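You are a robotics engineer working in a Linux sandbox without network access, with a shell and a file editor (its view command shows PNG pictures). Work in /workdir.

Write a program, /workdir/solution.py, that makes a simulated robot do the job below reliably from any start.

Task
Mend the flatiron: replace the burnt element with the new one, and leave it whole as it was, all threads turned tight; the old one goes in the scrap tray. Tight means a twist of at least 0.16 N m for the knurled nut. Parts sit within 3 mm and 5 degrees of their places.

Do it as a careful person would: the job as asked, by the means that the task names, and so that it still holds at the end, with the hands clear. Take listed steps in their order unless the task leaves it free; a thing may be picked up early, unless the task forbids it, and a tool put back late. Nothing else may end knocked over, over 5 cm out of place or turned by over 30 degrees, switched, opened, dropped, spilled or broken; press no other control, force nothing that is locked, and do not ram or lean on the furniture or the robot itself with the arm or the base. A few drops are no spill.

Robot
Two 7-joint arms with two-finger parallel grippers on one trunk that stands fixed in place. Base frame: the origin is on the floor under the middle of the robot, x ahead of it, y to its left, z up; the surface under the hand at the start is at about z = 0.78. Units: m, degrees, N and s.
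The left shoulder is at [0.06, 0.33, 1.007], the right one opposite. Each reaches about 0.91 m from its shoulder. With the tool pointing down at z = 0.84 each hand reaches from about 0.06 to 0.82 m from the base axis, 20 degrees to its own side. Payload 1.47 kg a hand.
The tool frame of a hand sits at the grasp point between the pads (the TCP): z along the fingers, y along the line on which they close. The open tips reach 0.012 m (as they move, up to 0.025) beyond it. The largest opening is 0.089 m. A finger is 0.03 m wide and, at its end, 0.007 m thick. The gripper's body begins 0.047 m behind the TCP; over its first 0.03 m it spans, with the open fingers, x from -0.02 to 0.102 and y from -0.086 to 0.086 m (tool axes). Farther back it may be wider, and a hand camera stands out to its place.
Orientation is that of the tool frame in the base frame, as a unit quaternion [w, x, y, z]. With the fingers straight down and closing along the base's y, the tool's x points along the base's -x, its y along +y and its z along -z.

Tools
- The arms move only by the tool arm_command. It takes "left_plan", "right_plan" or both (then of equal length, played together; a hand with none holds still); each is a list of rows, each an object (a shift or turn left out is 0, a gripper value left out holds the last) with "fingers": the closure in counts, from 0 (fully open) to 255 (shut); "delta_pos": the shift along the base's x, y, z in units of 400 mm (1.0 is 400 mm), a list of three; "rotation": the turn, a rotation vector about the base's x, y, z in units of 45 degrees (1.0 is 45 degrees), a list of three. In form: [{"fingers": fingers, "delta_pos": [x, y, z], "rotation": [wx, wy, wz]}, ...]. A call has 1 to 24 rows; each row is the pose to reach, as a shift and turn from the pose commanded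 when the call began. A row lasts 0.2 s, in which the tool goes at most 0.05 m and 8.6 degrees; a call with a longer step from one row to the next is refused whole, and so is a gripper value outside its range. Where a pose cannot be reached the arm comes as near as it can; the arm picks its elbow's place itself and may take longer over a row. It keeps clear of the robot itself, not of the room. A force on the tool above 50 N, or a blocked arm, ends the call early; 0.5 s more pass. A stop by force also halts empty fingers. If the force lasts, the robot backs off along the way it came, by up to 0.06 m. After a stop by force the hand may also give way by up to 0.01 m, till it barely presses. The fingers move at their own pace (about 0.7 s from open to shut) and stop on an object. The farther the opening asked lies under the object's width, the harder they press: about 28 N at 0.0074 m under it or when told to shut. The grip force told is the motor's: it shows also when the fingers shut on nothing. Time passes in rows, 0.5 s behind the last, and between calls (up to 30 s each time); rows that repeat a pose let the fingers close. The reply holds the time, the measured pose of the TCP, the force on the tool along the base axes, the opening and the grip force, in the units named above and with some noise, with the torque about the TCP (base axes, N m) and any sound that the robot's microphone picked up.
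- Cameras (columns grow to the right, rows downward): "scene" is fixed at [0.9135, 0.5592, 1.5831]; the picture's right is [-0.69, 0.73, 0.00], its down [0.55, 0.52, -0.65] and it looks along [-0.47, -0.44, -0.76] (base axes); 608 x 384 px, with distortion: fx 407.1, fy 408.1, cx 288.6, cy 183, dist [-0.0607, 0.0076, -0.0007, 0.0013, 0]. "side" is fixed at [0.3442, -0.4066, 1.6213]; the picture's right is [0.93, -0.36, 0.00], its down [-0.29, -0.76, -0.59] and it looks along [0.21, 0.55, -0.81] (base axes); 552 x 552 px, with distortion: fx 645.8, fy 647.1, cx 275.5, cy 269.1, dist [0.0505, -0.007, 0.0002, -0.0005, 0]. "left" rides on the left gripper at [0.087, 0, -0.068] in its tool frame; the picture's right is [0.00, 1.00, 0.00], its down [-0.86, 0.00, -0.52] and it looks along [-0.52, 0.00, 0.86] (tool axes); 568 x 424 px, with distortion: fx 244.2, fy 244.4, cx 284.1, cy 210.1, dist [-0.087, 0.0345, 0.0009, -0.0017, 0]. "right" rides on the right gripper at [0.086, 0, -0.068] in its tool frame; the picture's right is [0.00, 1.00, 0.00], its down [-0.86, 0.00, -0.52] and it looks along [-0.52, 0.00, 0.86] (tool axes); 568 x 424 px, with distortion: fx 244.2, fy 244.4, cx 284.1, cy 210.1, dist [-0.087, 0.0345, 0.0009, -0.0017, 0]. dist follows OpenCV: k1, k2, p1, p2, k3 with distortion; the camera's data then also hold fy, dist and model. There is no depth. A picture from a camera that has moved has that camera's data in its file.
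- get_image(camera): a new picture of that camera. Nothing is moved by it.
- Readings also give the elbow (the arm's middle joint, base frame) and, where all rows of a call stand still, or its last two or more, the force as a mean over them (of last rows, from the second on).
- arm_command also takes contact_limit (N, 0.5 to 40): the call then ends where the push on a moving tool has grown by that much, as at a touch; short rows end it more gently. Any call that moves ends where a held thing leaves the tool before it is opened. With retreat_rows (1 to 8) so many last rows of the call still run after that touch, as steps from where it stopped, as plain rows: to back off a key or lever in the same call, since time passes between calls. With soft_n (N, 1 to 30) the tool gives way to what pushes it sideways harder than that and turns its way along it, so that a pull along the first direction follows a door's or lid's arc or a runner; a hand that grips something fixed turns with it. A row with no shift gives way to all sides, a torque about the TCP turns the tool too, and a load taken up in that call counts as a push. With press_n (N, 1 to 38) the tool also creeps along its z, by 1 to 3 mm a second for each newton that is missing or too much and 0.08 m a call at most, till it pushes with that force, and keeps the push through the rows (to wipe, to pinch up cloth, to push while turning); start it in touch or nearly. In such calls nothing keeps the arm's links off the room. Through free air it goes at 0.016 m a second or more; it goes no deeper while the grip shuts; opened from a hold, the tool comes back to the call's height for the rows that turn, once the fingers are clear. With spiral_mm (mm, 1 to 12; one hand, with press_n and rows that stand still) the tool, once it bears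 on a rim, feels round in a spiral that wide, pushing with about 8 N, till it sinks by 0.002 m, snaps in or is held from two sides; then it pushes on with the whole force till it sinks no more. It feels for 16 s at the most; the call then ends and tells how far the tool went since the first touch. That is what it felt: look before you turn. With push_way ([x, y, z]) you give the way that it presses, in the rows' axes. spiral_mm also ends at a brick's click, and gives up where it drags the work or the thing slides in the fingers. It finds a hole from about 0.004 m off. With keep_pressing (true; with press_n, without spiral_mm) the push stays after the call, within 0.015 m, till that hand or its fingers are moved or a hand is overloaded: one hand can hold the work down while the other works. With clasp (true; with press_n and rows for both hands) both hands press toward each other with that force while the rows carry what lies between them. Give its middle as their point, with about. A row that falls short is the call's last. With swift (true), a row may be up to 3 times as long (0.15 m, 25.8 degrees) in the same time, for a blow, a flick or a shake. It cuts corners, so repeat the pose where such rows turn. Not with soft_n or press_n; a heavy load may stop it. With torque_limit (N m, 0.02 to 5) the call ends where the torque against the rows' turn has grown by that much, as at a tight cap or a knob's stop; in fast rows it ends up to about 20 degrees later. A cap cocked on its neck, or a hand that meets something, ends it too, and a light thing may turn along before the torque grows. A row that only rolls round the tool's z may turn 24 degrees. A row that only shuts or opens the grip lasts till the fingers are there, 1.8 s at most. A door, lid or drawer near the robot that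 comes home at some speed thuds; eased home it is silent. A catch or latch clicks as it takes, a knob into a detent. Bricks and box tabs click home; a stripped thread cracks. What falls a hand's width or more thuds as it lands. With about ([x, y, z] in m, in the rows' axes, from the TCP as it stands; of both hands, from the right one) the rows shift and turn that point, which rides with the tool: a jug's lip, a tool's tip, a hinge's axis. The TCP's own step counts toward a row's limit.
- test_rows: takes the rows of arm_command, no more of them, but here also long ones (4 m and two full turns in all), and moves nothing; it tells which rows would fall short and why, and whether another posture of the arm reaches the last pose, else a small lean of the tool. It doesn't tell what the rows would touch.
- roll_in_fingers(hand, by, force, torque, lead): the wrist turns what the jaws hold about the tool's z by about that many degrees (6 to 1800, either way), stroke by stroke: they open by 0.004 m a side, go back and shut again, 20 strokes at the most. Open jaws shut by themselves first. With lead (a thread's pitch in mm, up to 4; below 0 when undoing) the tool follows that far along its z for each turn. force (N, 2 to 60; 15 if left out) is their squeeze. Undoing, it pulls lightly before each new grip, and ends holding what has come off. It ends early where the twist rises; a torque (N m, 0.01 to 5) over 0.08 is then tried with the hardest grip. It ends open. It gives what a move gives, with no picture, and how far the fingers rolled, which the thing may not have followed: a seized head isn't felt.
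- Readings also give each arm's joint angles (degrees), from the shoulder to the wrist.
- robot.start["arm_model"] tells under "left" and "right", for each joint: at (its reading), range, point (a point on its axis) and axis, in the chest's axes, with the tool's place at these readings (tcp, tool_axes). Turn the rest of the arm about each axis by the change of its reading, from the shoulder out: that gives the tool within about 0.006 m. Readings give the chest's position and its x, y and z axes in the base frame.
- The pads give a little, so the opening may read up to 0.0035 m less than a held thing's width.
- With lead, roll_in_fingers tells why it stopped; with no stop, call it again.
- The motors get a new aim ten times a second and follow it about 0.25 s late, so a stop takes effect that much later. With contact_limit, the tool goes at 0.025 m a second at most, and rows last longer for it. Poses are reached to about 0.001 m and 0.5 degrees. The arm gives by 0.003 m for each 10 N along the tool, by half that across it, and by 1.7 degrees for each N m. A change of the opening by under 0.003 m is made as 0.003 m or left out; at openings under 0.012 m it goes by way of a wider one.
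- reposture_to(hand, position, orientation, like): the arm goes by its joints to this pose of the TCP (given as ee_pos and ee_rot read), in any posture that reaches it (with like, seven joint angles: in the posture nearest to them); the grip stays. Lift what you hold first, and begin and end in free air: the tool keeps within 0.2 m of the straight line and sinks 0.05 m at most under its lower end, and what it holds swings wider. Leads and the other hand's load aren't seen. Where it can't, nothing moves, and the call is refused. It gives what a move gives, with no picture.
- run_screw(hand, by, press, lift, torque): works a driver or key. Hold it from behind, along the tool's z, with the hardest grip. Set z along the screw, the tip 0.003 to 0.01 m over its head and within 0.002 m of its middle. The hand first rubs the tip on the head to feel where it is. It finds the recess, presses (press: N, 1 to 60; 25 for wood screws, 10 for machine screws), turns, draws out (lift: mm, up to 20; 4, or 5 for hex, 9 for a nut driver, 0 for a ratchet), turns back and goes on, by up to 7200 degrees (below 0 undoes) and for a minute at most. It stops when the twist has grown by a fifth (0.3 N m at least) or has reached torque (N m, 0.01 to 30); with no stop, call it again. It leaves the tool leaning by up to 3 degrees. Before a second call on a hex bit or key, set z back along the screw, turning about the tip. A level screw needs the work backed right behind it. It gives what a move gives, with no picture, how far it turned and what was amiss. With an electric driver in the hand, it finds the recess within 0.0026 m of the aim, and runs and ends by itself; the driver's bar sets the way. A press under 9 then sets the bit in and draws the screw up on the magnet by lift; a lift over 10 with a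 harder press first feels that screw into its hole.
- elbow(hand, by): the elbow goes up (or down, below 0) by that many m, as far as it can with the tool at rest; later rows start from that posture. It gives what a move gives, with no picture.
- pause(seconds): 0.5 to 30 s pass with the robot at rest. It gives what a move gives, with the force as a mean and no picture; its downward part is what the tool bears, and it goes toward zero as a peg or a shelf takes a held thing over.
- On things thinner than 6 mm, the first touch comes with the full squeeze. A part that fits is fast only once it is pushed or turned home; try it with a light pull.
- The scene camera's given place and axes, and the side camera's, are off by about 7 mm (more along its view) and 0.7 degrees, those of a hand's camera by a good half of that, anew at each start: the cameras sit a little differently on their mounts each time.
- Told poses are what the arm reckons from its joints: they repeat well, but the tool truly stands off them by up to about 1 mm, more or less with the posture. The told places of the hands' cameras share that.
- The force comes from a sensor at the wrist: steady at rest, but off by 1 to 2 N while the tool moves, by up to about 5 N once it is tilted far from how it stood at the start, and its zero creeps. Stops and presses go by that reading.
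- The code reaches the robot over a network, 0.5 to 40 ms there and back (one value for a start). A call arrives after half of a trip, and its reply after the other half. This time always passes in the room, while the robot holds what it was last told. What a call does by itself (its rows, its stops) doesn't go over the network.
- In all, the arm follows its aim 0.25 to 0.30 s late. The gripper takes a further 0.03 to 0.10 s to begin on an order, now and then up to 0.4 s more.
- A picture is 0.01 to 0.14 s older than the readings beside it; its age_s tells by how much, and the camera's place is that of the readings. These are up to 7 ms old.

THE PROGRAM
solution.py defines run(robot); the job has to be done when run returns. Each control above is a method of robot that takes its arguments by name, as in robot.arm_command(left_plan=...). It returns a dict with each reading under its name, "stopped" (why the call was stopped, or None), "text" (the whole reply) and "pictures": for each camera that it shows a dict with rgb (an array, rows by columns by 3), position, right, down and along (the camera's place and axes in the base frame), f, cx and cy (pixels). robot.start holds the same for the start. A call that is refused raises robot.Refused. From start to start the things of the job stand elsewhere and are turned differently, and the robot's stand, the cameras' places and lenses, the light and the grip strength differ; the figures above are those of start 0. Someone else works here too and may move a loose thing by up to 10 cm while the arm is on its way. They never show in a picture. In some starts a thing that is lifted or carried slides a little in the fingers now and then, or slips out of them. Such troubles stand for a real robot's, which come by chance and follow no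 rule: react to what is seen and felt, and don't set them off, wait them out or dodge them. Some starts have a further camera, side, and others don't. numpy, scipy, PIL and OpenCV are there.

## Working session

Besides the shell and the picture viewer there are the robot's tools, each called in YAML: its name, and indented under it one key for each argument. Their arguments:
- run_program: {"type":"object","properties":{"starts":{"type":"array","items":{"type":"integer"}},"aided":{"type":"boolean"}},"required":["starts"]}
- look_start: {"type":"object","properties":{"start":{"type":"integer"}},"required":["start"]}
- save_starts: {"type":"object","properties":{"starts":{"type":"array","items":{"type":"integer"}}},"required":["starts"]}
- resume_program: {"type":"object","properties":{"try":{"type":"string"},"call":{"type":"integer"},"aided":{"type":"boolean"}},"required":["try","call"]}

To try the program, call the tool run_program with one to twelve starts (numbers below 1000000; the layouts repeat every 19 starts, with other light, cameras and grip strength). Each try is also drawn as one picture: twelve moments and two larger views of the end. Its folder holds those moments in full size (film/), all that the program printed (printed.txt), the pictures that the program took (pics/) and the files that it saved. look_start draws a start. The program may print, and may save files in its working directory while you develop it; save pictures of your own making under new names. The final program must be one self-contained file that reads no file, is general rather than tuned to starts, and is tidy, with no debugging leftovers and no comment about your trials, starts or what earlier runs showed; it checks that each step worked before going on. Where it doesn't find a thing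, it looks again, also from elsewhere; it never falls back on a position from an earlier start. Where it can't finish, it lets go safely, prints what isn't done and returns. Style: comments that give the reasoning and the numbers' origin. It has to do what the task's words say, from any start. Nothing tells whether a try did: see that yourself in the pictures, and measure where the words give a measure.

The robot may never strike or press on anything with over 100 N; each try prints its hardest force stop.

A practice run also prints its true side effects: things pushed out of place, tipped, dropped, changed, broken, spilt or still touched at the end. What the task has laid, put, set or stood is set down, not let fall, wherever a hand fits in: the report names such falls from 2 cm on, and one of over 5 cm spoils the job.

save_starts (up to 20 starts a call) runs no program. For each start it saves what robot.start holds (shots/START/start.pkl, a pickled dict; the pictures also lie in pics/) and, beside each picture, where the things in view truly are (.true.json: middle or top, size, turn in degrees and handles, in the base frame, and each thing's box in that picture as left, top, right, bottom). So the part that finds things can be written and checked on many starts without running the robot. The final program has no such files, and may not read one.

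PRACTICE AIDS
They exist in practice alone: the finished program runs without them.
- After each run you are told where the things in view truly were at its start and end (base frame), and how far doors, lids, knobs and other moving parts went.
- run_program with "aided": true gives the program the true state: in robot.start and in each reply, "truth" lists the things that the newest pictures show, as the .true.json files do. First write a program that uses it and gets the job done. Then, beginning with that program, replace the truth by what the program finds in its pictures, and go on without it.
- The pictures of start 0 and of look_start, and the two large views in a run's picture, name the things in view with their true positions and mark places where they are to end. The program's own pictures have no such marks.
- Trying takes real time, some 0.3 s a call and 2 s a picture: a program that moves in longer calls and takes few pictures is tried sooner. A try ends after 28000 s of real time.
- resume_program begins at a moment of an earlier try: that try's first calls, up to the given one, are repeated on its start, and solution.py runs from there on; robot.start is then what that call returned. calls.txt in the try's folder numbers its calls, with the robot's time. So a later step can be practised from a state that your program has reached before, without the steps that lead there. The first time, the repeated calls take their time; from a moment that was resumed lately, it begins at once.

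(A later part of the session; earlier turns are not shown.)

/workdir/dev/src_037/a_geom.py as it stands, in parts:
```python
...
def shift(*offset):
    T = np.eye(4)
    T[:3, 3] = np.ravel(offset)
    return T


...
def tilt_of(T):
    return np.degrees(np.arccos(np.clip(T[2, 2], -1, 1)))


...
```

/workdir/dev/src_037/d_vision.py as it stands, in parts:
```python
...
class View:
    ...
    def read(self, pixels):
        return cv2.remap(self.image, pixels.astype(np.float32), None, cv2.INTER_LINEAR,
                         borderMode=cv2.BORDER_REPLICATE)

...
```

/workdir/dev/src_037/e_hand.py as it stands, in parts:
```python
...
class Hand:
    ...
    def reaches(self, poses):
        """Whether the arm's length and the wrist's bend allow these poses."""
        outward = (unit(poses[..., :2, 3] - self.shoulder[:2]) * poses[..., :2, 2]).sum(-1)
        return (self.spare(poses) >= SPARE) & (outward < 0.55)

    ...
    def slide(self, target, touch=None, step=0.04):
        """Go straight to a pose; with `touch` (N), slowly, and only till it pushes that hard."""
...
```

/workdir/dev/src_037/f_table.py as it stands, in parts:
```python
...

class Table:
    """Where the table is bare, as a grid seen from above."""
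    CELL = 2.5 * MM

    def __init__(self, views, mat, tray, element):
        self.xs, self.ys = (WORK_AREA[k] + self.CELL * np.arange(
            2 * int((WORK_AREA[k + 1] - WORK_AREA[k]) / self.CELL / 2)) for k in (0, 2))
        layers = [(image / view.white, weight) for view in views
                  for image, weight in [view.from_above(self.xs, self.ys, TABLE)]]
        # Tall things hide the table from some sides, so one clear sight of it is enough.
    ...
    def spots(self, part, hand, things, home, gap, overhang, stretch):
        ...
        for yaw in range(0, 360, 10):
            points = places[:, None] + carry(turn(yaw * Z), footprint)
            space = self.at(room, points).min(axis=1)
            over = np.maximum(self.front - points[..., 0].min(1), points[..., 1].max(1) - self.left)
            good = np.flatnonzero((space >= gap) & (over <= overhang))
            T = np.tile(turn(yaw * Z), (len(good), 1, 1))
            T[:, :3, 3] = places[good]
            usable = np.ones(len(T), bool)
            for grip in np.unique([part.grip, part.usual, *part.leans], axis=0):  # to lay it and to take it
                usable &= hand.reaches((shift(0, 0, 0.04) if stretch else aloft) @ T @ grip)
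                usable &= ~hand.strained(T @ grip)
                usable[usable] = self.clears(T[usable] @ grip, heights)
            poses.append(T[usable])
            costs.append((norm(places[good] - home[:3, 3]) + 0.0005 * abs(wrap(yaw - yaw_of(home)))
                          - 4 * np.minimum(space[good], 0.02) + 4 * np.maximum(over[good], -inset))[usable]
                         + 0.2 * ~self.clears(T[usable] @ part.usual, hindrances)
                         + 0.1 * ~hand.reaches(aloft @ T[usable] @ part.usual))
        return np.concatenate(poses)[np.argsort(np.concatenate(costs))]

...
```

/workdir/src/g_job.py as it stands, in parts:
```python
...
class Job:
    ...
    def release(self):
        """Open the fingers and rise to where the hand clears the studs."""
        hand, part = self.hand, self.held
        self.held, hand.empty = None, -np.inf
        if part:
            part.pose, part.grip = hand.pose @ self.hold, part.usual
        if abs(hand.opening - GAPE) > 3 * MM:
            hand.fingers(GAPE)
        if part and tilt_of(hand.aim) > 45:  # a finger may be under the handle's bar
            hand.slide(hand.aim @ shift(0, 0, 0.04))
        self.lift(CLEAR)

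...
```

run_program:
  starts: [3040,3052,3049,3060,3064,3066,3070,3074]
  aided: true

```text
start 3040: the program ran to its end; ended at 478 s after 190 calls; force stops 0; side effects: none; picture: runs/038_start3040/film.png
truly, at the start (base frame, m): flatiron base middle [0.539, 0.17, 0.843], turned -91.0 degrees; new element middle [0.489, 0.404, 0.8], turned 176.0 degrees; chrome hood middle [0.539, 0.17, 0.812], turned -91.0 degrees; red flatiron handle middle [0.54, 0.189, 0.853], turned -91.0 degrees; knurled nut middle [0.54, 0.23, 0.894], turned -91.0 degrees; knurled nut middle [0.538, 0.13, 0.894], turned -91.0 degrees; scrap top [0.537, -0.113, 0.784], turned -91.0 degrees; grey silicone mat middle [0.539, 0.17, 0.782], turned -91.0 degrees; element rest middle [0.553, 0.438, 0.788], turned -65.0 degrees; scrap tray middle [0.537, -0.113, 0.791], turned -91.0 degrees
truly, at the end (base frame, m): flatiron base middle [0.539, 0.171, 0.843], turned -91.0 degrees; new element middle [0.489, 0.404, 0.8], turned 176.0 degrees; chrome hood middle [0.539, 0.171, 0.812], turned -91.0 degrees; red flatiron handle middle [0.434, 0.032, 0.815], turned -90.0 degrees; knurled nut middle [0.487, 0.329, 0.786], turned 95.0 degrees; knurled nut middle [0.608, 0.314, 0.786], turned 134.0 degrees; scrap top [0.537, -0.113, 0.784], turned -91.0 degrees; element rest middle [0.553, 0.438, 0.788], turned -65.0 degrees; grey silicone mat middle [0.539, 0.171, 0.782], turned -91.0 degrees
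truly, parts that move: large fibre router front antenna turns from 4 (shut) to 95 (open) degrees: 4.4 at the start, 4.4 to 4.4 on the way, 4.4 at the end; bit case lid turns from 0 (shut) to 165 (open) degrees: -0 at the start, -0 to -0 on the way, -0 at the end
drop 0 up 0.100 edge 0.257
handle: INJECTED
   found (619.4 144.8 793.0 | -91.6 0.5 -88.8) ERR [-1.3  1.3  0.9] yaw 1.9 tilt 90
   turned round (450.6 617.0 793.0 | -160.0 0.0 -90.0)
   recovered 473.7
The flatiron is mended, and the burnt element is in the scrap tray.
end t 477.5 pictures 24

start 3052: the program ran to its end; ended at 731 s after 248 calls; force stops 0; side effects: none; picture: runs/038_start3052/film.png
truly, at the start (base frame, m): flatiron base middle [0.584, 0.15, 0.843], turned -97.0 degrees; new element middle [0.602, 0.522, 0.804], turned 59.0 degrees; chrome hood middle [0.584, 0.15, 0.812], turned -97.0 degrees; red flatiron handle middle [0.587, 0.169, 0.853], turned -97.0 degrees; knurled nut middle [0.592, 0.209, 0.894], turned -97.0 degrees; knurled nut middle [0.579, 0.11, 0.894], turned -97.0 degrees; scrap top [0.578, -0.128, 0.784], turned -90.0 degrees; grey silicone mat middle [0.584, 0.15, 0.782], turned -97.0 degrees; element rest middle [0.619, 0.449, 0.788], turned -98.0 degrees
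truly, at the end (base frame, m): flatiron base middle [0.584, 0.15, 0.843], turned -98.0 degrees; new element middle [0.602, 0.522, 0.804], turned 59.0 degrees; chrome hood middle [0.584, 0.15, 0.812], turned -98.0 degrees; red flatiron handle middle [0.48, 0.137, 0.815], turned -90.0 degrees; knurled nut middle [0.66, 0.3, 0.786], turned 106.0 degrees; knurled nut middle [0.668, 0.028, 0.786], turned 67.0 degrees; scrap top [0.579, -0.158, 0.784], turned -90.0 degrees; element rest middle [0.619, 0.449, 0.788], turned -98.0 degrees; grey silicone mat middle [0.584, 0.15, 0.782], turned -97.0 degrees
truly, parts that move: large fibre router front antenna turns from 4 (shut) to 95 (open) degrees: 4.4 at the start, 4.4 to 4.4 on the way, 4.4 at the end; bit case lid turns from 0 (shut) to 165 (open) degrees: -0 at the start, -0 to -0 on the way, -0 at the end; large fibre router power button slides from 0 (shut) to 2 (open) mm: -0 at the start, -0 to -0 on the way, -0 at the end
drop 0 up 0.123 edge 0.260
handle: INJECTED
   found (576.5 -77.9 789.0 | 90.4 2.2 87.4) ERR [ -56.5 -131.   -26. ] yaw 164.3 tilt 4
solution.py:1324: UserWarning: Gimbal lock detected. Setting third angle to zero since it is not possible to uniquely determine all angles.
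  grip = part.usual if seated else self.choose_grip(part)
handle: the fingers did not get round it
handle: the handle was not found
handle: the handle was not found
   found (658.9 46.6 790.7 | -75.1 2.6 -2.9) ERR [-9.4 10.7  9.1] yaw 1.0 tilt 4
   retaken, grip usual True
   retaken, grip usual True
   recovered 727.3
The flatiron is mended, and the burnt element is in the scrap tray.
end t 731.1 pictures 44

start 3049: the program ran to its end; ended at 485 s after 192 calls; force stops 0; side effects: none; picture: runs/038_start3049/film.png
truly, at the start (base frame, m): flatiron base middle [0.586, 0.191, 0.843], turned -70.0 degrees; new element middle [0.592, 0.486, 0.805], turned -62.0 degrees; chrome hood middle [0.586, 0.191, 0.812], turned -70.0 degrees; red flatiron handle middle [0.58, 0.209, 0.853], turned -70.0 degrees; knurled nut middle [0.566, 0.247, 0.894], turned -70.0 degrees; knurled nut middle [0.6, 0.153, 0.894], turned -70.0 degrees; scrap top [0.547, -0.097, 0.784], turned -88.0 degrees; scrap tray middle [0.547, -0.097, 0.791], turned -88.0 degrees; grey silicone mat middle [0.586, 0.191, 0.782], turned -70.0 degrees
truly, at the end (base frame, m): flatiron base middle [0.586, 0.192, 0.843], turned -70.0 degrees; new element middle [0.592, 0.486, 0.805], turned -62.0 degrees; chrome hood middle [0.586, 0.192, 0.812], turned -70.0 degrees; red flatiron handle middle [0.457, -0.148, 0.815], turned -90.0 degrees; knurled nut middle [0.653, 0.044, 0.786], turned 148.0 degrees; knurled nut middle [0.653, -0.03, 0.786], turned 60.0 degrees; scrap top [0.547, -0.097, 0.784], turned -88.0 degrees; grey silicone mat middle [0.586, 0.192, 0.782], turned -70.0 degrees; element rest middle [0.633, 0.482, 0.788], turned -95.0 degrees
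truly, parts that move: large fibre router front antenna turns from 4 (shut) to 95 (open) degrees: 4.4 at the start, 4.4 to 4.4 on the way, 4.4 at the end; bit case lid turns from 0 (shut) to 165 (open) degrees: -0 at the start, -0 to -0 on the way, -0 at the end
drop 0 up 0.136 edge 0.237
handle: INJECTED
   found (685.5 221.5 793.7 | -60.7 -0.1 -91.2) ERR [-0.6 -0.1 -0.1] yaw 0.2 tilt 90
   turned round (528.9 390.2 793.0 | 80.0 0.0 -90.0)
   recovered 480.6
The flatiron is mended, and the burnt element is in the scrap tray.
end t 484.8 pictures 24

start 3060: the program ran to its end; ended at 775 s after 259 calls; force stops 0; side effects: di handle on the floor; picture: runs/038_start3060/film.png
truly, at the start (base frame, m): flatiron base middle [0.667, 0.179, 0.843], turned -81.0 degrees; new element middle [0.609, 0.426, 0.801], turned 139.0 degrees; chrome hood middle [0.667, 0.179, 0.812], turned -81.0 degrees; red flatiron handle middle [0.664, 0.198, 0.853], turned -81.0 degrees; knurled nut middle [0.657, 0.238, 0.894], turned -81.0 degrees; knurled nut middle [0.674, 0.139, 0.894], turned -81.0 degrees; scrap top [0.628, -0.1, 0.784], turned -80.0 degrees; scrap tray middle [0.628, -0.1, 0.791], turned -80.0 degrees
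truly, at the end (base frame, m): flatiron base middle [0.667, 0.181, 0.843], turned -80.0 degrees; new element middle [0.609, 0.426, 0.801], turned 139.0 degrees; chrome hood middle [0.667, 0.181, 0.812], turned -80.0 degrees; red flatiron handle middle [0.335, -0.291, 0.013], turned 159.0 degrees; knurled nut middle [0.706, 0.336, 0.786], turned 138.0 degrees; knurled nut middle [0.698, 0.036, 0.786], turned 105.0 degrees; scrap top [0.621, -0.074, 0.784], turned -79.0 degrees; element rest middle [0.666, 0.492, 0.788], turned -87.0 degrees
truly, parts that move: large fibre router front antenna turns from 4 (shut) to 95 (open) degrees: 4.4 at the start, 4.4 to 4.4 on the way, 4.4 at the end; bit case lid turns from 0 (shut) to 165 (open) degrees: -0 at the start, -0 to -0 on the way, -0 at the end
drop 0 up 0.098 edge 0.052
handle: INJECTED
   found (569.5 -189.2 803.9 | -131.9 12.3 92.2) ERR [ 0.9  1.3 -1.4] yaw -12.6 tilt 90
handle: the fingers did not get round it
   found (569.8 -189.6 802.8 | -131.8 12.2 89.8) ERR [ 0.9  0.7 -1. ] yaw -12.0 tilt 90
   recovered 482.4
drop 1 up 0.099 edge 0.052
handle: INJECTED
handle: the handle was not found
   found (641.3 -152.8 793.9 | -79.2 -0.6 91.6) ERR [270.1 140.9 779.8] yaw 122.5 tilt 90
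handle: the fingers did not get round it
   found (637.2 -132.5 795.2 | -78.7 -0.4 91.3) ERR [266.  161.  781.3] yaw 122.7 tilt 90
handle: the fingers did not get round it
Stopped: test over. Not done: drops.
end t 774.6 pictures 42

start 3064: the program ran to its end; ended at 457 s after 189 calls; force stops 0; side effects: none; picture: runs/038_start3064/film.png
truly, at the start (base frame, m): flatiron base middle [0.641, 0.145, 0.843], turned -61.0 degrees; new element middle [0.641, 0.389, 0.805], turned -32.0 degrees; chrome hood middle [0.641, 0.145, 0.812], turned -61.0 degrees; red flatiron handle middle [0.632, 0.161, 0.853], turned -61.0 degrees; knurled nut middle [0.613, 0.197, 0.894], turned -61.0 degrees; knurled nut middle [0.661, 0.109, 0.894], turned -61.0 degrees; scrap top [0.655, -0.186, 0.784], turned -82.0 degrees; grey silicone mat middle [0.641, 0.145, 0.782], turned -61.0 degrees
truly, at the end (base frame, m): flatiron base middle [0.641, 0.145, 0.843], turned -61.0 degrees; new element middle [0.641, 0.389, 0.805], turned -32.0 degrees; chrome hood middle [0.641, 0.144, 0.812], turned -61.0 degrees; red flatiron handle middle [0.529, -0.127, 0.815], turned -71.0 degrees; knurled nut middle [0.676, -0.016, 0.786], turned 172.0 degrees; knurled nut middle [0.735, 0.442, 0.786], turned 54.0 degrees; scrap top [0.655, -0.186, 0.784], turned -82.0 degrees; element rest middle [0.646, 0.423, 0.788], turned -79.0 degrees
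truly, parts that move: bit case lid turns from 0 (shut) to 165 (open) degrees: -0 at the start, -0 to -0 on the way, -0 at the end; large fibre router front antenna turns from 4 (shut) to 95 (open) degrees: 4.4 at the start, 4.4 to 4.4 on the way, 4.4 at the end
drop 0 up 0.137 edge 0.233
handle: INJECTED
   found (721.4 165.7 794.3 | -54.7 0.0 -91.8) ERR [-1.5 -0.3  0.3] yaw 0.3 tilt 90
   turned round (515.5 15.6 793.0 | -70.0 0.0 -90.0)
   recovered 452.6
The flatiron is mended, and the burnt element is in the scrap tray.
end t 457.2 pictures 24

start 3066: the program ran to its end; ended at 775 s after 322 calls; force stops 0; side effects: none; picture: runs/038_start3066/film.png
truly, at the start (base frame, m): flatiron base middle [0.611, 0.102, 0.843], turned -74.0 degrees; new element middle [0.651, 0.438, 0.8], turned 149.0 degrees; chrome hood middle [0.611, 0.102, 0.812], turned -74.0 degrees; red flatiron handle middle [0.606, 0.12, 0.853], turned -74.0 degrees; knurled nut middle [0.595, 0.159, 0.894], turned -74.0 degrees; knurled nut middle [0.623, 0.063, 0.894], turned -74.0 degrees; scrap top [0.641, -0.238, 0.784], turned -85.0 degrees; scrap tray middle [0.641, -0.238, 0.791], turned -85.0 degrees
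truly, at the end (base frame, m): flatiron base middle [0.612, 0.102, 0.843], turned -76.0 degrees; new element middle [0.656, 0.44, 0.8], turned 152.0 degrees; chrome hood middle [0.611, 0.101, 0.812], turned -76.0 degrees; red flatiron handle middle [0.616, 0.446, 0.803], turned 43.0 degrees; knurled nut middle [0.615, 0.268, 0.786], turned 164.0 degrees; knurled nut middle [0.623, -0.054, 0.786], turned 164.0 degrees; scrap top [0.641, -0.238, 0.784], turned -85.0 degrees; element rest middle [0.706, 0.42, 0.788], turned -88.0 degrees
truly, parts that move: large fibre router front antenna turns from 4 (shut) to 95 (open) degrees: 4.4 at the start, 4.4 to 4.4 on the way, 4.4 at the end; bit case lid turns from 0 (shut) to 165 (open) degrees: -0 at the start, -0 to -0 on the way, -0 at the end
drop 0 up 0.129 edge 0.225
handle: INJECTED
   found (718.9 159.8 780.0 | -88.6 0.0 0.0) ERR [0.6 0.3 0. ] yaw 0.4 tilt 0
   retaken, grip usual True
   recovered 404.2
drop 1 up 0.126 edge 0.225
handle: INJECTED
   found (756.7 38.4 780.0 | -64.6 0.0 0.0) ERR [0.6 0.  0. ] yaw 0.4 tilt 0
   retaken, grip usual True
   recovered 534.7
drop 2 up 0.097 edge 0.225
handle: INJECTED
   found (703.6 212.6 793.1 | -63.1 -0.3 -90.7) ERR [ 0.5  0.9 -0.4] yaw -0.4 tilt 90
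solution.py:1324: UserWarning: Gimbal lock detected. Setting third angle to zero since it is not possible to uniquely determine all angles.
  grip = part.usual if seated else self.choose_grip(part)
   turned round (523.0 338.1 793.0 | -70.0 0.0 -90.0)
   found (589.0 273.5 798.9 | -19.1 -4.0 -92.1) ERR [-0.4 -0.4 -0. ] yaw -4.2 tilt 90
Stopped: test over. Not done: drops.
end t 775.0 pictures 42

start 3070: the program ran to its end; ended at 713 s after 270 calls; force stops 0; side effects: none; picture: runs/038_start3070/film.png
truly, at the start (base frame, m): flatiron base middle [0.523, 0.102, 0.843], turned -93.0 degrees; new element middle [0.619, 0.405, 0.802], turned -171.0 degrees; chrome hood middle [0.523, 0.102, 0.812], turned -93.0 degrees; red flatiron handle middle [0.525, 0.121, 0.853], turned -93.0 degrees; knurled nut middle [0.527, 0.161, 0.894], turned -93.0 degrees; knurled nut middle [0.521, 0.062, 0.894], turned -93.0 degrees; scrap top [0.59, -0.216, 0.784], turned -80.0 degrees; grey silicone mat middle [0.523, 0.102, 0.782], turned -93.0 degrees; element rest middle [0.628, 0.362, 0.788], turned -80.0 degrees; scrap tray middle [0.59, -0.216, 0.791], turned -80.0 degrees
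truly, at the end (base frame, m): flatiron base middle [0.523, 0.103, 0.843], turned -93.0 degrees; new element middle [0.619, 0.405, 0.802], turned -171.0 degrees; chrome hood middle [0.523, 0.103, 0.812], turned -93.0 degrees; red flatiron handle middle [0.474, -0.168, 0.815], turned 101.0 degrees; knurled nut middle [0.538, -0.062, 0.786], turned 114.0 degrees; knurled nut middle [0.681, 0.217, 0.786], turned 45.0 degrees; scrap top [0.591, -0.217, 0.784], turned -80.0 degrees; element rest middle [0.628, 0.362, 0.788], turned -80.0 degrees; grey silicone mat middle [0.524, 0.102, 0.782], turned -93.0 degrees
truly, parts that move: large fibre router front antenna turns from 4 (shut) to 95 (open) degrees: 4.4 at the start, 4.4 to 4.4 on the way, 4.4 at the end
drop 0 up 0.094 edge 0.207
handle: INJECTED
   found (664.0 154.4 780.0 | -65.5 0.0 0.0) ERR [0.1 0.1 0. ] yaw 0.5 tilt 0
   retaken, grip usual True
   recovered 418.9
drop 1 up 0.137 edge 0.207
handle: INJECTED
   found (634.8 -14.6 794.3 | -100.7 0.5 87.1) ERR [0.2 0.2 0.1] yaw -1.1 tilt 87
handle: the fingers did not get round it
   found (634.4 -14.6 793.1 | -100.7 1.1 85.9) ERR [-0.2  0.1 -0.2] yaw -1.7 tilt 87
handle: the fingers did not get round it
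   found (635.0 -14.5 793.5 | -100.5 0.5 86.2) ERR [ 0.4  0.2 -0.1] yaw -1.0 tilt 87
solution.py:1324: UserWarning: Gimbal lock detected. Setting third angle to zero since it is not possible to uniquely determine all angles.
  grip = part.usual if seated else self.choose_grip(part)
   turned round (473.6 309.0 793.0 | 120.0 0.0 90.0)
   recovered 707.3
The flatiron is mended, and the burnt element is in the scrap tray.
end t 713.3 pictures 40

start 3074: the program ran to its end; ended at 815 s after 267 calls; force stops 0; side effects: di handle on the floor; picture: runs/038_start3074/film.png
truly, at the start (base frame, m): flatiron base middle [0.663, 0.079, 0.843], turned -80.0 degrees; new element middle [0.663, 0.438, 0.804], turned 98.0 degrees; chrome hood middle [0.663, 0.079, 0.812], turned -80.0 degrees; red flatiron handle middle [0.66, 0.097, 0.853], turned -80.0 degrees; knurled nut middle [0.653, 0.137, 0.894], turned -80.0 degrees; knurled nut middle [0.67, 0.039, 0.894], turned -80.0 degrees; scrap top [0.652, -0.202, 0.784], turned -87.0 degrees; scrap tray middle [0.652, -0.202, 0.791], turned -87.0 degrees; grey silicone mat middle [0.663, 0.079, 0.782], turned -80.0 degrees
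truly, at the end (base frame, m): flatiron base middle [0.663, 0.079, 0.843], turned -80.0 degrees; new element middle [0.663, 0.438, 0.804], turned 98.0 degrees; chrome hood middle [0.663, 0.079, 0.812], turned -80.0 degrees; red flatiron handle middle [0.746, -0.254, 0.013], turned -48.0 degrees; knurled nut middle [0.757, 0.217, 0.786], turned 126.0 degrees; knurled nut middle [0.578, 0.358, 0.786], turned 155.0 degrees; scrap top [0.652, -0.203, 0.784], turned -87.0 degrees; element rest middle [0.715, 0.388, 0.788], turned -58.0 degrees
drop 0 up 0.095 edge 0.047
handle: INJECTED
   found (595.9 -2.9 780.0 | -51.9 0.0 0.0) ERR [ 0.1  1.6 -2. ] yaw 0.1 tilt 2
   retaken, grip usual True
   recovered 408.8
drop 1 up 0.098 edge 0.047
handle: INJECTED
handle: the handle was not found
   found (660.8 -263.4 789.6 | -85.3 1.2 92.0) ERR [-120.8   -2.8  775.6] yaw -38.5 tilt 90
handle: the fingers did not get round it
handle: the handle was not found
handle: the handle was not found
   found (660.9 -261.8 792.8 | -85.4 3.8 91.4) ERR [-120.7   -1.1  779.6] yaw -41.3 tilt 90
handle: the fingers did not get round it
Stopped: test over. Not done: drops.
end t 814.9 pictures 50
```

```bash
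cd /workdir && ls runs/038_start3066/ && cat dev/lg.sh && grep -n "" runs/038_start3066/log.txt | tail -70 | cut -c1-220; grep -n "euler" src/*.py
```

```text
calls.txt
film
film.png
log.txt
pics
printed.txt
solution.py
v001.pkl
v002.pkl
v003.pkl
v004.pkl
v005.pkl
v006.pkl
v007.pkl
v008.pkl
v009.pkl
v010.pkl
v011.pkl
v012.pkl
v013.pkl
v014.pkl
v015.pkl
v016.pkl
v017.pkl
v018.pkl
v019.pkl
v020.pkl
v021.pkl
v022.pkl
v023.pkl
v024.pkl
v025.pkl
v026.pkl
v027.pkl
v028.pkl
v029.pkl
v030.pkl
v031.pkl
v032.pkl
v033.pkl
v034.pkl
v035.pkl
v036.pkl
v037.pkl
v038.pkl
v039.pkl
v040.pkl
v041.pkl
v042.pkl
#!/bin/bash
# lg.sh run t0 t1 : compact log lines
awk -v a=$2 -v b=$3 '$1>=a && $1<=b' /workdir/runs/$1/log.txt | sed -E 's/ +/ /g; s/stopped in row ([0-9]+) : the (force|torque|held).*/STOP\1 \2/; s/\[ /[/g; s/ q \[[^]]*\]//' | cut -c1-${4:-150}
470: 674.2          . (631.9 314.8 809.8 | 110.9 -69.9 -1.0) lag [-0.3  0.5  8.4] F [-0.1 -0.1 -1.4] tz 0.04 op 26.1 27.6 q [ 24  -8 132] stopped in row 3 : the force on the tool changed by as much as was asked; the comm
471: 674.2        RELEASE
472: 675.3            . (630.7 315.1 809.4 | 110.8 -70.0 -0.8) lag [-1.2  0.3 -0.4] F [ 0.5 -0.2 -0.4] tz 0.04 op 55.4 0.0 q [ 24  -8 132] 
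473: 676.3            . (639.1 299.5 822.8 | 112.3 -69.5 -2.3) lag [-5.5 20.  -0.7] F [ 0.3 -0.2 -1.4] tz 0.03 op 55.4 0.2 q [ 25 -10 125]  left hand out of reach, approached as far as the arm can: row 2 (row 2: the arm 
474: 677.2            . (636.4 296.4 846.4 | 110.0 -70.1 -0.3) lag [-2.7 -3.1 -6.4] F [ 0.3 -0.3 -0.5] tz 0.01 op 55.4 0.1 q [ 27 -14 126] 
475: 678.6            . (625.7 297.1 944.0 | 110.0 -70.1 -0.3) lag [-3.4 -2.9 -6. ] F [ 0.7 -0.3 -0.8] tz 0.05 op 55.4 0.0 q [ 30 -15 122] 
476: 678.6        => True cpu 0.0
477: 678.6    RELEASE
478: 678.6    FIND handle
479: 679.5        . (622.0 297.9 978.5 | 110.0 -70.1 -0.3) lag [-3.1 -2.3 -6.5] F [ 0.5 -0.2 -0.9] tz 0.03 op 55.4 0.1 q [ 30 -16 120] 
480: 682.2        . (578.4 315.1 985.8 | 20.0 0.0 -0.0) lag [-0.4 -0.1  0.8] F [ 0.8  0.2 -0.6] tz -0.02 op 55.4 0.0 q [ 3 -2 22] 
481: 683.3        . (578.8 315.2 950.1 | 20.1 0.1 0.1) lag [0.  0.  0.1] F [ 0.6  0.  -0.6] tz -0.01 op 55.4 0.1 q [ 3 -2 22] 
482: 684.3        . (578.8 315.2 950.3 | 20.1 0.1 0.1) lag [0.  0.  0.3] F [ 0.7 -0.1 -0.6] tz -0.01 op 55.4 0.1 q [ 3 -2 22] 
483: 684.3      look 38
484: 684.3      FIT handle [38] g1 score 0.09 tone 0.27 seen 230 (579.2 315.9 780.0 | 20.6 0.1 0.0) ERR [-21.7   2.5  18. ] yaw 39.6 tilt 90
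485: 684.3      FIT handle [38] g1 score 0.13 tone 0.29 seen 231 (578.6 316.2 780.0 | 24.0 0.0 0.0) ERR [-22.1   2.3  18. ] yaw 43.0 tilt 90
486: 684.3      FIT handle [38] g4 score 0.16 tone 0.86 seen 247 (638.5 328.3 782.1 | -20.6 -0.0 0.0) ERR [37.5 21.7 20.1] yaw -1.6 tilt 90
487: 684.3      FIT handle [38] g1 score 0.16 tone 0.88 seen 247 (637.4 328.3 780.0 | -20.5 0.0 0.0) ERR [36.5 21.6 18. ] yaw -1.5 tilt 90
488: 684.3      HUNT handle
489: 688.8          . (578.8 315.3 985.5 | 20.1 -0.0 0.1) lag [0.  0.1 0.5] F [ 0.5 -0.1 -0.8] tz -0.01 op 55.4 0.0 q [ 3 -2 22] 
490: 692.1          . (578.8 314.9 990.1 | -111.8 0.2 -0.0) lag [ 0.  -0.3  0.1] F [ 0.5  0.  -0.6] tz -0.01 op 55.4 0.0 q [  -4    6 -109] 
491: 693.1          . (578.8 314.8 989.9 | -111.6 0.2 -0.1) lag [ 0.  -0.4 -0.1] F [ 0.4 -0.1 -0.7] tz -0.01 op 55.4 0.0 q [  -4    6 -109] 
492: 693.1        look 39
493: 696.2          . (578.7 315.0 990.1 | 8.3 0.1 0.1) lag [-0.1 -0.2  0.1] F [ 0.5  0.1 -0.6] tz -0.02 op 55.4 0.0 q [ 2 -1 10] 
494: 697.2          . (578.7 315.0 989.9 | 8.1 0.1 0.1) lag [-0.1 -0.2 -0.1] F [ 0.5  0.  -0.6] tz -0.01 op 55.4 0.2 q [ 2 -1 10] 
495: 697.2        look 40
496: 700.4          . (578.7 315.4 989.7 | 128.4 -0.0 -0.1) lag [-0.1  0.2 -0.3] F [ 0.4 -0.1 -0.5] tz -0.01 op 55.4 0.2 q [  4  -2 130] 
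497: 701.4          . (579.0 315.5 990.1 | 128.3 -0.1 -0.2) lag [0.2 0.3 0.1] F [ 0.4  0.  -0.6] tz 0.0 op 55.4 0.0 q [  4  -2 130] 
498: 701.4        look 41
499: 701.4        FIT handle [39, 40, 41] g23 score 0.68 tone 0.50 seen 671 (589.0 273.5 798.9 | -19.1 -4.0 -92.1) ERR [-0.4 -0.4 -0. ] yaw -4.2 tilt 90
500: 701.4    PICK handle
501: 701.4      GRIP 16 (50.0 -18.5 29.4 | 90.0 -70.0 -0.0) -> (644.8 286.0 819.8 | 69.3 22.0 -4.3)
502: 721.6        . (645.2 285.9 985.0 | 69.4 22.2 -4.1) lag [ 0.4 -0.1 -0. ] F [ 0.2 -0.1 -0.6] tz -0.02 op 55.4 0.0 q [-11   9  63] 
503: 722.7        . (645.0 286.0 950.1 | 69.3 22.1 -4.4) lag [0.2 0.  0.1] F [ 0.3 -0.2 -0.7] tz -0.03 op 55.4 0.2 q [-11   9  61] 
504: 722.7      GRASP handle
505: 728.1          . (645.1 285.8 833.5 | 69.3 22.1 -4.4) lag [ 0.3 -0.2 -0.7] F [ 0.4 -0.2 -0.4] tz -0.04 op 55.4 0.0 q [-10   9  56] 
506: 729.4          . (644.9 286.2 819.4 | 69.3 22.1 -4.4) lag [ 0.1  0.2 -0.4] F [ 0.3 -0.2 -0.5] tz -0.03 op 55.4 0.0 q [-10   9  55] 
507: 730.8          . (644.9 286.2 819.5 | 69.3 22.1 -4.5) lag [ 0.1  0.2 -0.3] F [ 0.4 -0.2 -0.5] tz -0.04 op 26.1 28.0 q [-10   9  55] 
508: 732.9        . (645.1 286.4 849.5 | 69.4 22.0 -4.3) lag [ 0.3  0.4 -0.3] F [ 0.3 -0.3 -2. ] tz -0.02 op 26.1 28.1 q [-10   9  57] 
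509: 734.5        . (644.5 285.9 996.1 | 69.4 22.1 -4.2) lag [-0.3 -0.1  0.1] F [ 0.4 -0.3 -1.8] tz -0.03 op 26.1 28.0 q [-10   8  63] 
510: 734.5    PARK handle
511: 734.5      PLAN
512: 734.5        => front 0.480 left 0.550 (615.0 270.0 780.0 | -60.0 0.0 0.0) (622.5 -52.5 780.0 | -70.0 0.0 0.0) (577.5 315.0 780.0 | 20.0 0.0 0.0) (517.5 420.0 780.0 | 110.0 0.0 0.0) (525.0 -60.0 780.0 | 100.0 0.0 0.
513: 749.7        . (629.0 314.6 995.7 | 109.8 -69.9 0.0) lag [ 0.2 -0.2 -0.3] F [ 0.2 -0.1 -1.8] tz 0.0 op 26.1 27.9 q [ 29 -17 117] 
514: 749.7      LAY
515: 755.1          . (630.3 314.6 878.1 | 109.9 -69.8 -0.1) lag [ 0.2 -0.1 -0.1] F [ 0.4  0.  -1.6] tz 0.03 op 26.1 27.9 q [ 27 -12 128] 
516: 758.4          . (631.0 314.7 814.5 | 109.7 -69.8 0.0) lag [ 0.2 -0.   0.1] F [ 0.5  0.1 -0.8] tz 0.02 op 26.1 28.5 q [ 26 -12 131] 
517: 759.5          . (631.0 314.6 814.5 | 109.8 -69.9 0.0) lag [ 0.2 -0.1 13.1] F [ 0.2  0.1 -0.3] tz 0.02 op 26.1 27.8 q [ 26 -12 131] stopped in row 3 : the force on the tool changed by as much as was asked; the comma
518: 759.5        RELEASE
519: 760.6            . (631.0 314.7 814.2 | 110.1 -69.9 -0.3) lag [ 0.   0.1 -0.3] F [ 0.2  0.1 -1.1] tz 0.03 op 55.4 0.1 q [ 26 -12 131] 
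520: 761.6            . (638.0 298.3 825.2 | 110.8 -69.7 -0.8) lag [-5.8 19.  -3.1] F [ 0.2  0.2 -1.4] tz 0.04 op 55.4 0.0 q [ 26 -15 123]  left hand out of reach, approached as far as the arm can: row 2 (row 2: the arm 
521: 762.5            . (636.3 296.6 852.4 | 109.7 -70.0 0.4) lag [-1.7 -1.7 -2.8] F [ 0.5 -0.1 -1. ] tz 0.01 op 55.4 0.1 q [ 28 -16 124] 
522: 764.0            . (625.9 297.0 946.9 | 109.4 -70.0 0.5) lag [-2.1 -1.9 -3.1] F [ 0.3 -0.1 -0.7] tz 0.02 op 55.4 0.1 q [ 31 -18 121] 
523: 764.0        => True cpu 0.0
524: 764.0    RELEASE
525: 764.0    FIND handle
526: 765.1        . (622.3 297.9 982.2 | 109.4 -70.0 0.5) lag [-1.7 -1.2 -2.8] F [ 0.4  0.1 -0.8] tz 0.04 op 55.4 0.2 q [ 31 -19 118] 
527: 767.8        . (577.5 314.5 985.0 | 19.7 -0.1 -0.2) lag [-0.2 -0.4 -0. ] F [ 0.3  0.  -0.7] tz -0.02 op 55.4 0.1 q [ 4 -3 21] 
528: 768.9        . (577.6 314.7 950.0 | 19.8 0.0 -0.2) lag [-0.1 -0.2 -0. ] F [ 0.5  0.2 -0.4] tz -0.01 op 55.4 0.0 q [ 4 -3 21] 
529: 769.9        . (577.6 314.7 950.2 | 19.8 0.0 -0.2) lag [-0.1 -0.2  0.2] F [ 0.5  0.2 -0.4] tz -0.02 op 55.4 0.1 q [ 4 -3 21] 
530: 769.9      look 42
531: 769.9      FIT handle [42] g1 score 0.03 tone 0.01 seen 231 (576.3 314.3 780.0 | 20.0 -0.0 0.0) ERR [ -48.7 -134.9   12. ] yaw -23.0 tilt 83
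532: 769.9      FIT handle [42] g1 score 0.06 tone 0.01 seen 231 (573.7 313.5 780.0 | 19.9 0.0 0.0) ERR [ -51.2 -135.8   12. ] yaw -23.1 tilt 83
533: 769.9      FIT handle [42] g4 score 0.20 tone 0.70 seen 140 (633.5 410.3 782.0 | -133.9 0.0 -0.0) ERR [ 24.  -28.9  14. ] yaw -176.9 tilt 83
534: 769.9      FIT handle [42] g1 score 0.21 tone 0.64 seen 140 (632.6 410.8 780.0 | -134.7 0.0 0.0) ERR [ 23.3 -28.4  12. ] yaw -177.7 tilt 83
535: 769.9 PRINT Stopped: test over. Not done: drops.
536: 769.9  WITHDRAW
537: 769.9    RELEASE
538: 773.5      . (577.4 314.7 985.5 | 19.8 -0.1 -0.2) lag [-0.3 -0.2  0.5] F [ 0.5  0.  -0.7] tz -0.01 op 55.4 0.0 q [ 4 -3 21] 
539: 775.0      . (400.0 360.2 1099.8 | 0.1 -0.1 0.1) lag [ 0.   0.2 -0.2] F [ 0.8  0.3 -0.7] tz -0.02 op 55.4 0.0 q [-4  0 -5] 
```

```bash
cd /workdir && cat src/a_geom.py src/e_hand.py
```

```text
"""Mend the flatiron: strip it down, swap the element and build it up again.

The left hand does the work and its camera does the measuring. Every part has a small
edge model, which is fitted to the pictures before each grip, and again in the hand
before the part goes over the studs. Lengths are in m and angles in degrees; a pose is
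a 4 x 4 matrix.
"""
from contextlib import suppress
from functools import partial
from itertools import cycle

import cv2
import numpy as np
from scipy.spatial import ConvexHull, HalfspaceIntersection
from scipy.spatial.transform import Rotation

MM = 0.001
X, Y, Z = np.eye(3)
STILL = np.zeros(3)


# ---------------------------------------------------------------- poses

def shift(*offset):
    T = np.eye(4)
    T[:3, 3] = np.ravel(offset)
    return T


def turn(rotvec):
    T = np.eye(4)
    T[:3, :3] = cv2.Rodrigues(np.radians(np.asarray(rotvec, float)))[0]
    return T


def flat(x, y, z, yaw):
    return shift(x, y, z) @ turn(yaw * Z)


def turn_of(T):
    return shift(-T[:3, 3]) @ T


def inv(T):
    return np.linalg.inv(T)


def carry(T, points):
    return np.asarray(points) @ T[:3, :3].T + T[:3, 3]


def norm(v):
    return np.linalg.norm(v, axis=-1)


def unit(v):
    return v / np.maximum(norm(v), 1e-12)[..., None]


def wrap(angle):
    return (angle + 180) % 360 - 180


def yaw_of(T):
    return np.degrees(np.arctan2(T[1, 0] - T[0, 1], T[0, 0] + T[1, 1]))


def tilt_of(T):
    return np.degrees(np.arccos(np.clip(T[2, 2], -1, 1)))


def step_between(A, B):
    """The shift and the turn (base axes, about A's origin) that take pose A to pose B."""
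    spin = Rotation.from_matrix(B[:3, :3] @ A[:3, :3].T).as_rotvec(degrees=True)
    return B[:3, 3] - A[:3, 3], spin


def at_height(T, z):
    return shift(0, 0, z - T[2, 3]) @ T


def stepped(T, offset, spin=STILL):
    """T shifted and turned along the base's axes, about its own origin."""
    return shift(T[:3, 3] + offset) @ turn(spin) @ shift(-T[:3, 3]) @ T


# ---------------------------------------------------------------- the arm
# A hand's frame is the tool frame turned over: z up the wrist, x toward the camera. At the
# identity the fingers point down, so a hand that holds a part upright shares its axes.

TURN_OVER = turn(180 * X)
TIPS = 25 * MM       # how far the nearly shut fingers reach below the TCP
SPARE = 12 * MM      # reach kept in hand, since a stretched arm follows badly
ROLL_END = 160       # the wrist rolls 175 degrees either way


class Trouble(Exception):
    """A step did not work out."""


class Slipped(Trouble):
    """The held part has left the fingers."""


class Hand:
    def __init__(self, robot, side):
        self.robot, self.side, self.lens = robot, side, Lens()
        first_joint = robot.start["arm_model"][side]["point"][0]
        self.shoulder = robot.start["chest position"] + np.array(first_joint) @ robot.start["chest axes"]
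        self.empty = -np.inf  # the opening below which the fingers have lost what they held
        self.note(robot.start)
        self.aim = self.pose  # the commanded pose, which rows are reckoned from
        self.camera = inv(self.pose) @ told_pose(robot.start["pictures"][side])

    def note(self, reply):
        """Keep the readings of a reply; tells whether the call ran without a stop."""
        w, x, y, z = reply[self.side + "_ee_rot"]
        tool = shift(reply[self.side + "_ee_pos"])
        tool[:3, :3] = Rotation.from_quat([x, y, z, w]).as_matrix()
        self.pose = tool @ TURN_OVER
        self.elbow = reply[self.side + "_elbow"]
        self.twist = reply[self.side + "_ft_torque"][2]
        self.opening = reply[self.side + "_opening"]
        self.stopped = reply.get("stopped")
        self.short = "out of reach" in reply.get("text", "")
        if self.stopped or self.short:
            self.aim = self.pose
        if "left the tool" in (self.stopped or "") or self.opening < self.empty:
            raise Slipped("it slipped out of the fingers")
        return not self.stopped

    def look(self):
        self.note(self.robot.pause(seconds=0.5))  # a picture is up to 0.14 s old: let the arm settle
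        picture = self.robot.get_image(camera=self.side)["pictures"][self.side]
        # The camera's axes are told more finely than the tool's. Its place has an offset of its
        # own, of up to 1 mm, so the place is taken from the readings that the arm is steered by.
        pose = shift(self.pose[:3, 3]) @ turn_of(told_pose(picture) @ inv(self.camera))
        return View(picture, pose @ self.camera, self.lens, pose, self.opening)

    def bearing(self, point):
        return np.degrees(np.arctan2(point[1] - self.shoulder[1], point[0] - self.shoulder[0]))

    def spare(self, poses):
        """How much farther the arm could stretch. From the arm model: the wrist lies 0.247 up the
        tool and 0.076 off its axis, and at most 0.649 from the shoulder."""
        up = poses[..., :3, 2]
        span = poses[..., :3, 3] + 0.247 * up - self.shoulder
        along = (span * up).sum(-1)
        return 0.649 - np.hypot(along, norm(span - along[..., None] * up) - 0.076)

    def roll_at(self, poses):
        """The wrist's roll at these poses, with the elbow straight up."""
        offset = poses[..., :2, 3] - self.shoulder[:2]
        yaw = np.arctan2(poses[..., 1, 0], poses[..., 0, 0])
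        return wrap(np.degrees(yaw - np.arctan2(offset[..., 1], offset[..., 0])))

    def reaches(self, poses):
        """Whether the arm's length and the wrist's bend allow these poses."""
        outward = (unit(poses[..., :2, 3] - self.shoulder[:2]) * poses[..., :2, 2]).sum(-1)
        return (self.spare(poses) >= SPARE) & (outward < 0.55)

    def strained(self, poses):
        """Near the end of the wrist's roll, the elbow has to swing aside to make up the rest."""
        return np.abs(self.roll_at(poses)) > ROLL_END + 1

    def nearest(self, pose, spare=SPARE):
        """The pose, drawn in toward the shoulder till it is in reach."""
        inward = unit((self.shoulder - pose[:3, 3]) * [1, 1, 0])
        for _ in range(150):
            if self.spare(pose) >= spare:
                break
            pose = stepped(pose, 2 * MM * inward)
        return pose

    def play(self, rows, **limits):
        """Rows of (shift, turn, finger counts or None), in m and degrees."""
        plan = [{"delta_pos": list(np.divide(offset, 0.4)), "rotation": list(np.divide(spin, 45)),
                 **({} if fingers is None else {"fingers": fingers})} for offset, spin, fingers in rows]
        reply = self.robot.arm_command(**{self.side + "_plan": plan}, **limits)
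        self.aim = stepped(self.aim, *rows[-1][:2])
        return self.note(reply)

    def slide(self, target, touch=None, step=0.04):
        """Go straight to a pose; with `touch` (N), slowly, and only till it pushes that hard."""
        limits = {"contact_limit": touch} if touch else {}
        while True:
            offset, spin = step_between(self.aim, target)
            count = int(max(norm(offset) / (min(step, 5 * MM) if touch else step), norm(spin) / 8)) + 1
            rows = [(offset * k / count, spin * k / count, None) for k in range(1, count + 1)]
            if count < 24:
                return self.play(rows + rows[-1:], **limits)
            if not self.play(rows[:24] if count > 26 else rows[:20], **limits) or self.short:
                return not self.stopped

    def steer(self, target):
        """Go straight to a pose, turning the way round that the wrist's range allows. The pace
        is gentle, so that a part that slips is not flung."""
        start = self.aim
        yaws = [self.roll_at(pose) + self.bearing(pose[:3, 3]) for pose in (start, target)]
        legs = int(abs(yaws[1] - yaws[0]) / 150) + 1
        for k in range(1, legs + 1):
            via = stepped(start, (target - start)[:3, 3] * k / legs, (yaws[1] - yaws[0]) * k / legs * Z)
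            if not self.slide(via if k < legs else target, step=0.025):
                raise Trouble("the arm was stopped on its way")

    def raise_elbow(self):
        """Bring a wandered elbow up again: the arm's own error changes with its posture."""
        across = np.cross(Z, unit((self.pose[:3, 3] - self.shoulder) * [1, 1, 0]))
        if abs((self.elbow - self.shoulder) @ across) > 0.04:
            with suppress(self.robot.Refused):
                self.note(self.robot.elbow(hand=self.side, by=0.2))

    def rise(self, height, **options):
        return self.slide(stepped(self.aim, height * Z), **options)

    def settle(self, target, touch):
        """Go to a pose, and take out most of the lag if it is more than the arm's smallest step."""
        self.slide(target, touch)
        lag = (self.pose - target)[:3, 3]
        if norm(lag[:2]) > 0.6 * MM:
            self.aim = stepped(self.aim, 0.7 * lag)
            self.slide(target, touch)

    def sink(self, height, touch, step=5 * MM):
        """Go straight down to a height, or till something bears the tool. A stop lets the arm
        give way, so what merely binds on a stud's flank comes free and the way is taken up again."""
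        while True:
            start = self.pose[2, 3]
            if self.slide(at_height(self.aim, height), touch, step) or self.pose[2, 3] > start - 1 * MM:
                return

    def swing(self, target):
        """Go to a pose by the joints, elbow up, which undoes the wandering that many straight
        moves bring. The tool may sag by 50 mm on the way."""
        x, y, z, w = Rotation.from_matrix((target @ TURN_OVER)[:3, :3]).as_quat()
        out = norm((target[:3, 3] - self.shoulder)[:2]) - 0.55
        like = [-self.bearing(target[:3, 3]), 16 + 220 * out, 0, 97 - 300 * out, 0, 68 + 90 * out,
                np.clip(self.roll_at(target), -170, 170)]
        try:
            reply = self.robot.reposture_to(hand=self.side, position=list(target[:3, 3]),
                                            orientation=[w, x, y, z], like=like)
        except self.robot.Refused:
            return self.steer(target)
        self.aim = target
        if not self.note(reply):
            raise Trouble("the arm was stopped on its way")

    @staticmethod
    def counts(opening):
        """The fingers' order for an opening; 0 is shut, which also presses hardest."""
        return float(np.clip(252.5 - 2820 * opening, 0, 255)) if opening else 255

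    def fingers(self, opening):
        self.play([(STILL, STILL, self.counts(opening))] * 2)

    def roll(self, angle, opening, offset=STILL, pace=24, **limits):
        """Set the fingers, then turn about the upright while shifting by `offset`."""
        count = int(np.ceil(abs(angle) / pace))
        return self.play([(offset * k / count, angle * k / count * Z, self.counts(opening))
                          for k in range(count + 1)], **limits)
```

```bash
cd /workdir && python3 - <<'P'
import re
p='src/f_table.py'; s=open(p).read()
old="""            for grip in np.unique([part.grip, part.usual, *part.leans], axis=0):  # to lay it and to take it
                usable &= hand.reaches((shift(0, 0, 0.04) if stretch else aloft) @ T @ grip)
"""
new="""            for grip in np.unique([part.grip, part.usual, *part.leans], axis=0):  # to lay it and to take it
                above = (shift(0, 0, 0.04) if stretch else aloft) @ T @ grip
                usable &= hand.reaches(above) & hand.reaches(backed_out(above))
"""
assert old in s; s=s.replace(old,new)
old="""class Table:
"""
new="""def backed_out(poses):
    \"\"\"Where a hand goes before it rises: one that leans far may have a finger under the handle's bar.\"\"\"
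    return np.where(poses[..., 2:3, 2:3] < 0.7, poses @ shift(0, 0, 0.04), poses)


class Table:
"""
assert s.count(old)==1; s=s.replace(old,new)
open(p,'w').write(s)
p='src/g_job.py'; s=open(p).read()
old="""        if part and tilt_of(hand.aim) > 45:  # a finger may be under the handle's bar
            hand.slide(hand.aim @ shift(0, 0, 0.04))
"""
new="""        if part and (backed_out(hand.aim) != hand.aim).any():
            hand.slide(backed_out(hand.aim))
"""
assert old in s; s=s.replace(old,new)
open(p,'w').write(s)
P
./build.sh; cat dev/t25.py; cat dev/t27.py
```

```text
1693 lines
# plans from cached inputs with the sources in $SRC, drawn; optional jitter
import glob,os,sys,pickle,time
exec('\n'.join(open(f).read() for f in sorted(glob.glob(os.environ.get('SRC','src')+'/[a-g]_*.py'))))
D=pickle.load(open('/workdir/dev/plan_in.pkl','rb')); ims=[]
class R: start=pickle.load(open('/workdir/runs/010_start1/start.pkl','rb'))
rng=np.random.default_rng(int(os.environ.get('J',0))); jit=int(os.environ.get('J',0))>0
for L in [int(a) for a in sys.argv[1:]] or range(19):
    d=D[L]; j=Job(R); tb=j.table=Table.__new__(Table); vars(tb).update(d['tb'])
    for k in('mat','tray','new','iron'): getattr(j,k).pose=d[k]@(flat(*rng.normal(0,.0012,2),0,rng.normal(0,.3)) if jit else np.eye(4))
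    if jit: tb.front+=rng.choice([-1,0,1])*tb.CELL
    for p in j.stack: p.pose=j.seat_of(p)
    args=[]; sp=tb.spots; tb.spots=lambda *a:(args.append(a[4:]),sp(*a))[1]; c=time.process_time(); j.plan()
    things=[j.mat,j.iron,j.tray,j.new]; H=tb.hindrances(things); P=j.nuts+j.covers
    print('L%2d'%L,'pass',np.round(np.array(args[-1][:2])*1000),args[-1][2],'cpu %2.0f'%(time.process_time()-c),'clear',[int(tb.clears(p.spot@p.usual,H)) for p in P],'edge',[int(1000*min(c[:,0].min()-tb.front,tb.left-c[:,1].max())) for p in P for c in [carry(p.spot,p.shape.corners)]],'hyaw %d'%yaw_of(j.handle.spot),'far %d'%(1000*(carry(j.handle.spot@j.handle.usual,UNDERSIDE)[:,0].max()-tb.front)),flush=True)
    im=np.dstack([tb.bare*np.uint8(200)]*3); im[tb.heights(things)>TABLE]=(200,100,0); im[tb.heights([Thing(p.shape,p.spot) for p in P])>TABLE]=(0,0,255)
    for p in P:
        for c in tb.cells(carry(p.spot@p.usual,UNDERSIDE[UNDERSIDE[:,2]<0])): im[c[0],c[1]]=(0,160,0)
    cv2.line(im,(0,int((tb.front-tb.xs[0])/tb.CELL)),(999,int((tb.front-tb.xs[0])/tb.CELL)),(0,255,255),1); cv2.line(im,(int((tb.left-tb.ys[0])/tb.CELL),0),(int((tb.left-tb.ys[0])/tb.CELL),999),(0,255,255),1); k=int((tb.front-tb.xs[0])/tb.CELL); im=np.vstack([im,im*0])[k-15:k+125].copy(); cv2.putText(im,str(L),(3,135),0,.6,(255,255,255),2); ims.append(im)
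while len(ims)%4: ims.append(ims[0]*0)
cv2.imwrite('/workdir/v/%s.png'%os.environ.get('O','a'),np.vstack([np.hstack(ims[i:i+4]) for i in range(0,len(ims),4)]))
# offline: grips and turn_round spots for lying handles
import glob,os,sys,pickle,time
exec('\n'.join(open(f).read() for f in sorted(glob.glob('src/[a-g]_*.py'))))
D=pickle.load(open('/workdir/dev/plan_in.pkl','rb'))
class R: start=pickle.load(open('/workdir/runs/010_start1/start.pkl','rb'))
for L in [int(a) for a in sys.argv[1:]] or range(19):
    d=D[L]; j=Job(R); tb=j.table=Table.__new__(Table); vars(tb).update(d['tb'])
    for k in('mat','tray','new','iron'): getattr(j,k).pose=d[k]
    for p in j.stack: p.pose=j.seat_of(p)
    j.plan(); H=j.handle; home=H.spot
    o='L%2d edge %s '%(L,[int(1000*min(c[:,0].min()-tb.front,tb.left-c[:,1].max())) for p in j.nuts+j.covers for c in [carry(p.spot,p.shape.corners)]])
    for p in j.nuts+[H]: j.unstack(p); p.pose=p.spot
    for s in (1,-1):
        H.pose=home@shift(0,-s*.015,.013)@turn(90*s*X); H.grip=H.usual
        if (tb.at(tb.heights([j.iron,j.tray,j.new]),carry(H.pose,H.shape.corners))>TABLE+.02).any(): o+='| onto  '; continue
        g=j.choose_grip(H); T=H.pose@g; things=[*j.around(H),j.tray]
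        o+='| p%d spare %d clear %d far %d '%(tilt_of(g),1000*j.hand.spare(shift(0,0,.03)@T),tb.clears(T,tb.heights(things,.0025)),1000*(carry(T,UNDERSIDE)[:,0].max()-tb.front))
        if from_below(g):
            H.grip=g; j.held=H; j.hold=inv(g); j.hand.aim=at_height(T,H.carry_height); j.travel=lambda t:None
            def lay(p,*a): H.pose=flat(*p[:2,3],TABLE,yaw_of(p)); j.held=None; H.grip=H.usual; return True
            j.lay=lay
            try: j.park(H)
            except Trouble: o+='NOROOM '; j.held=None; continue
            g=j.choose_grip(H); c=carry(H.pose,H.shape.corners)
            o+='-> edge %d yaw %d p%d '%(1000*(c[:,0].min()-tb.front),yaw_of(H.pose),tilt_of(g))
        if tilt_of(g)>50 and not from_below(g):
            H.grip=g; j.held=H
            try: j.plan(); o+='up edge %d '%(1000*(carry(H.spot,H.shape.corners)[:,0].min()-tb.front))
            except Trouble: o+='up NONE '
            j.held=None
    print(o,flush=True)
```

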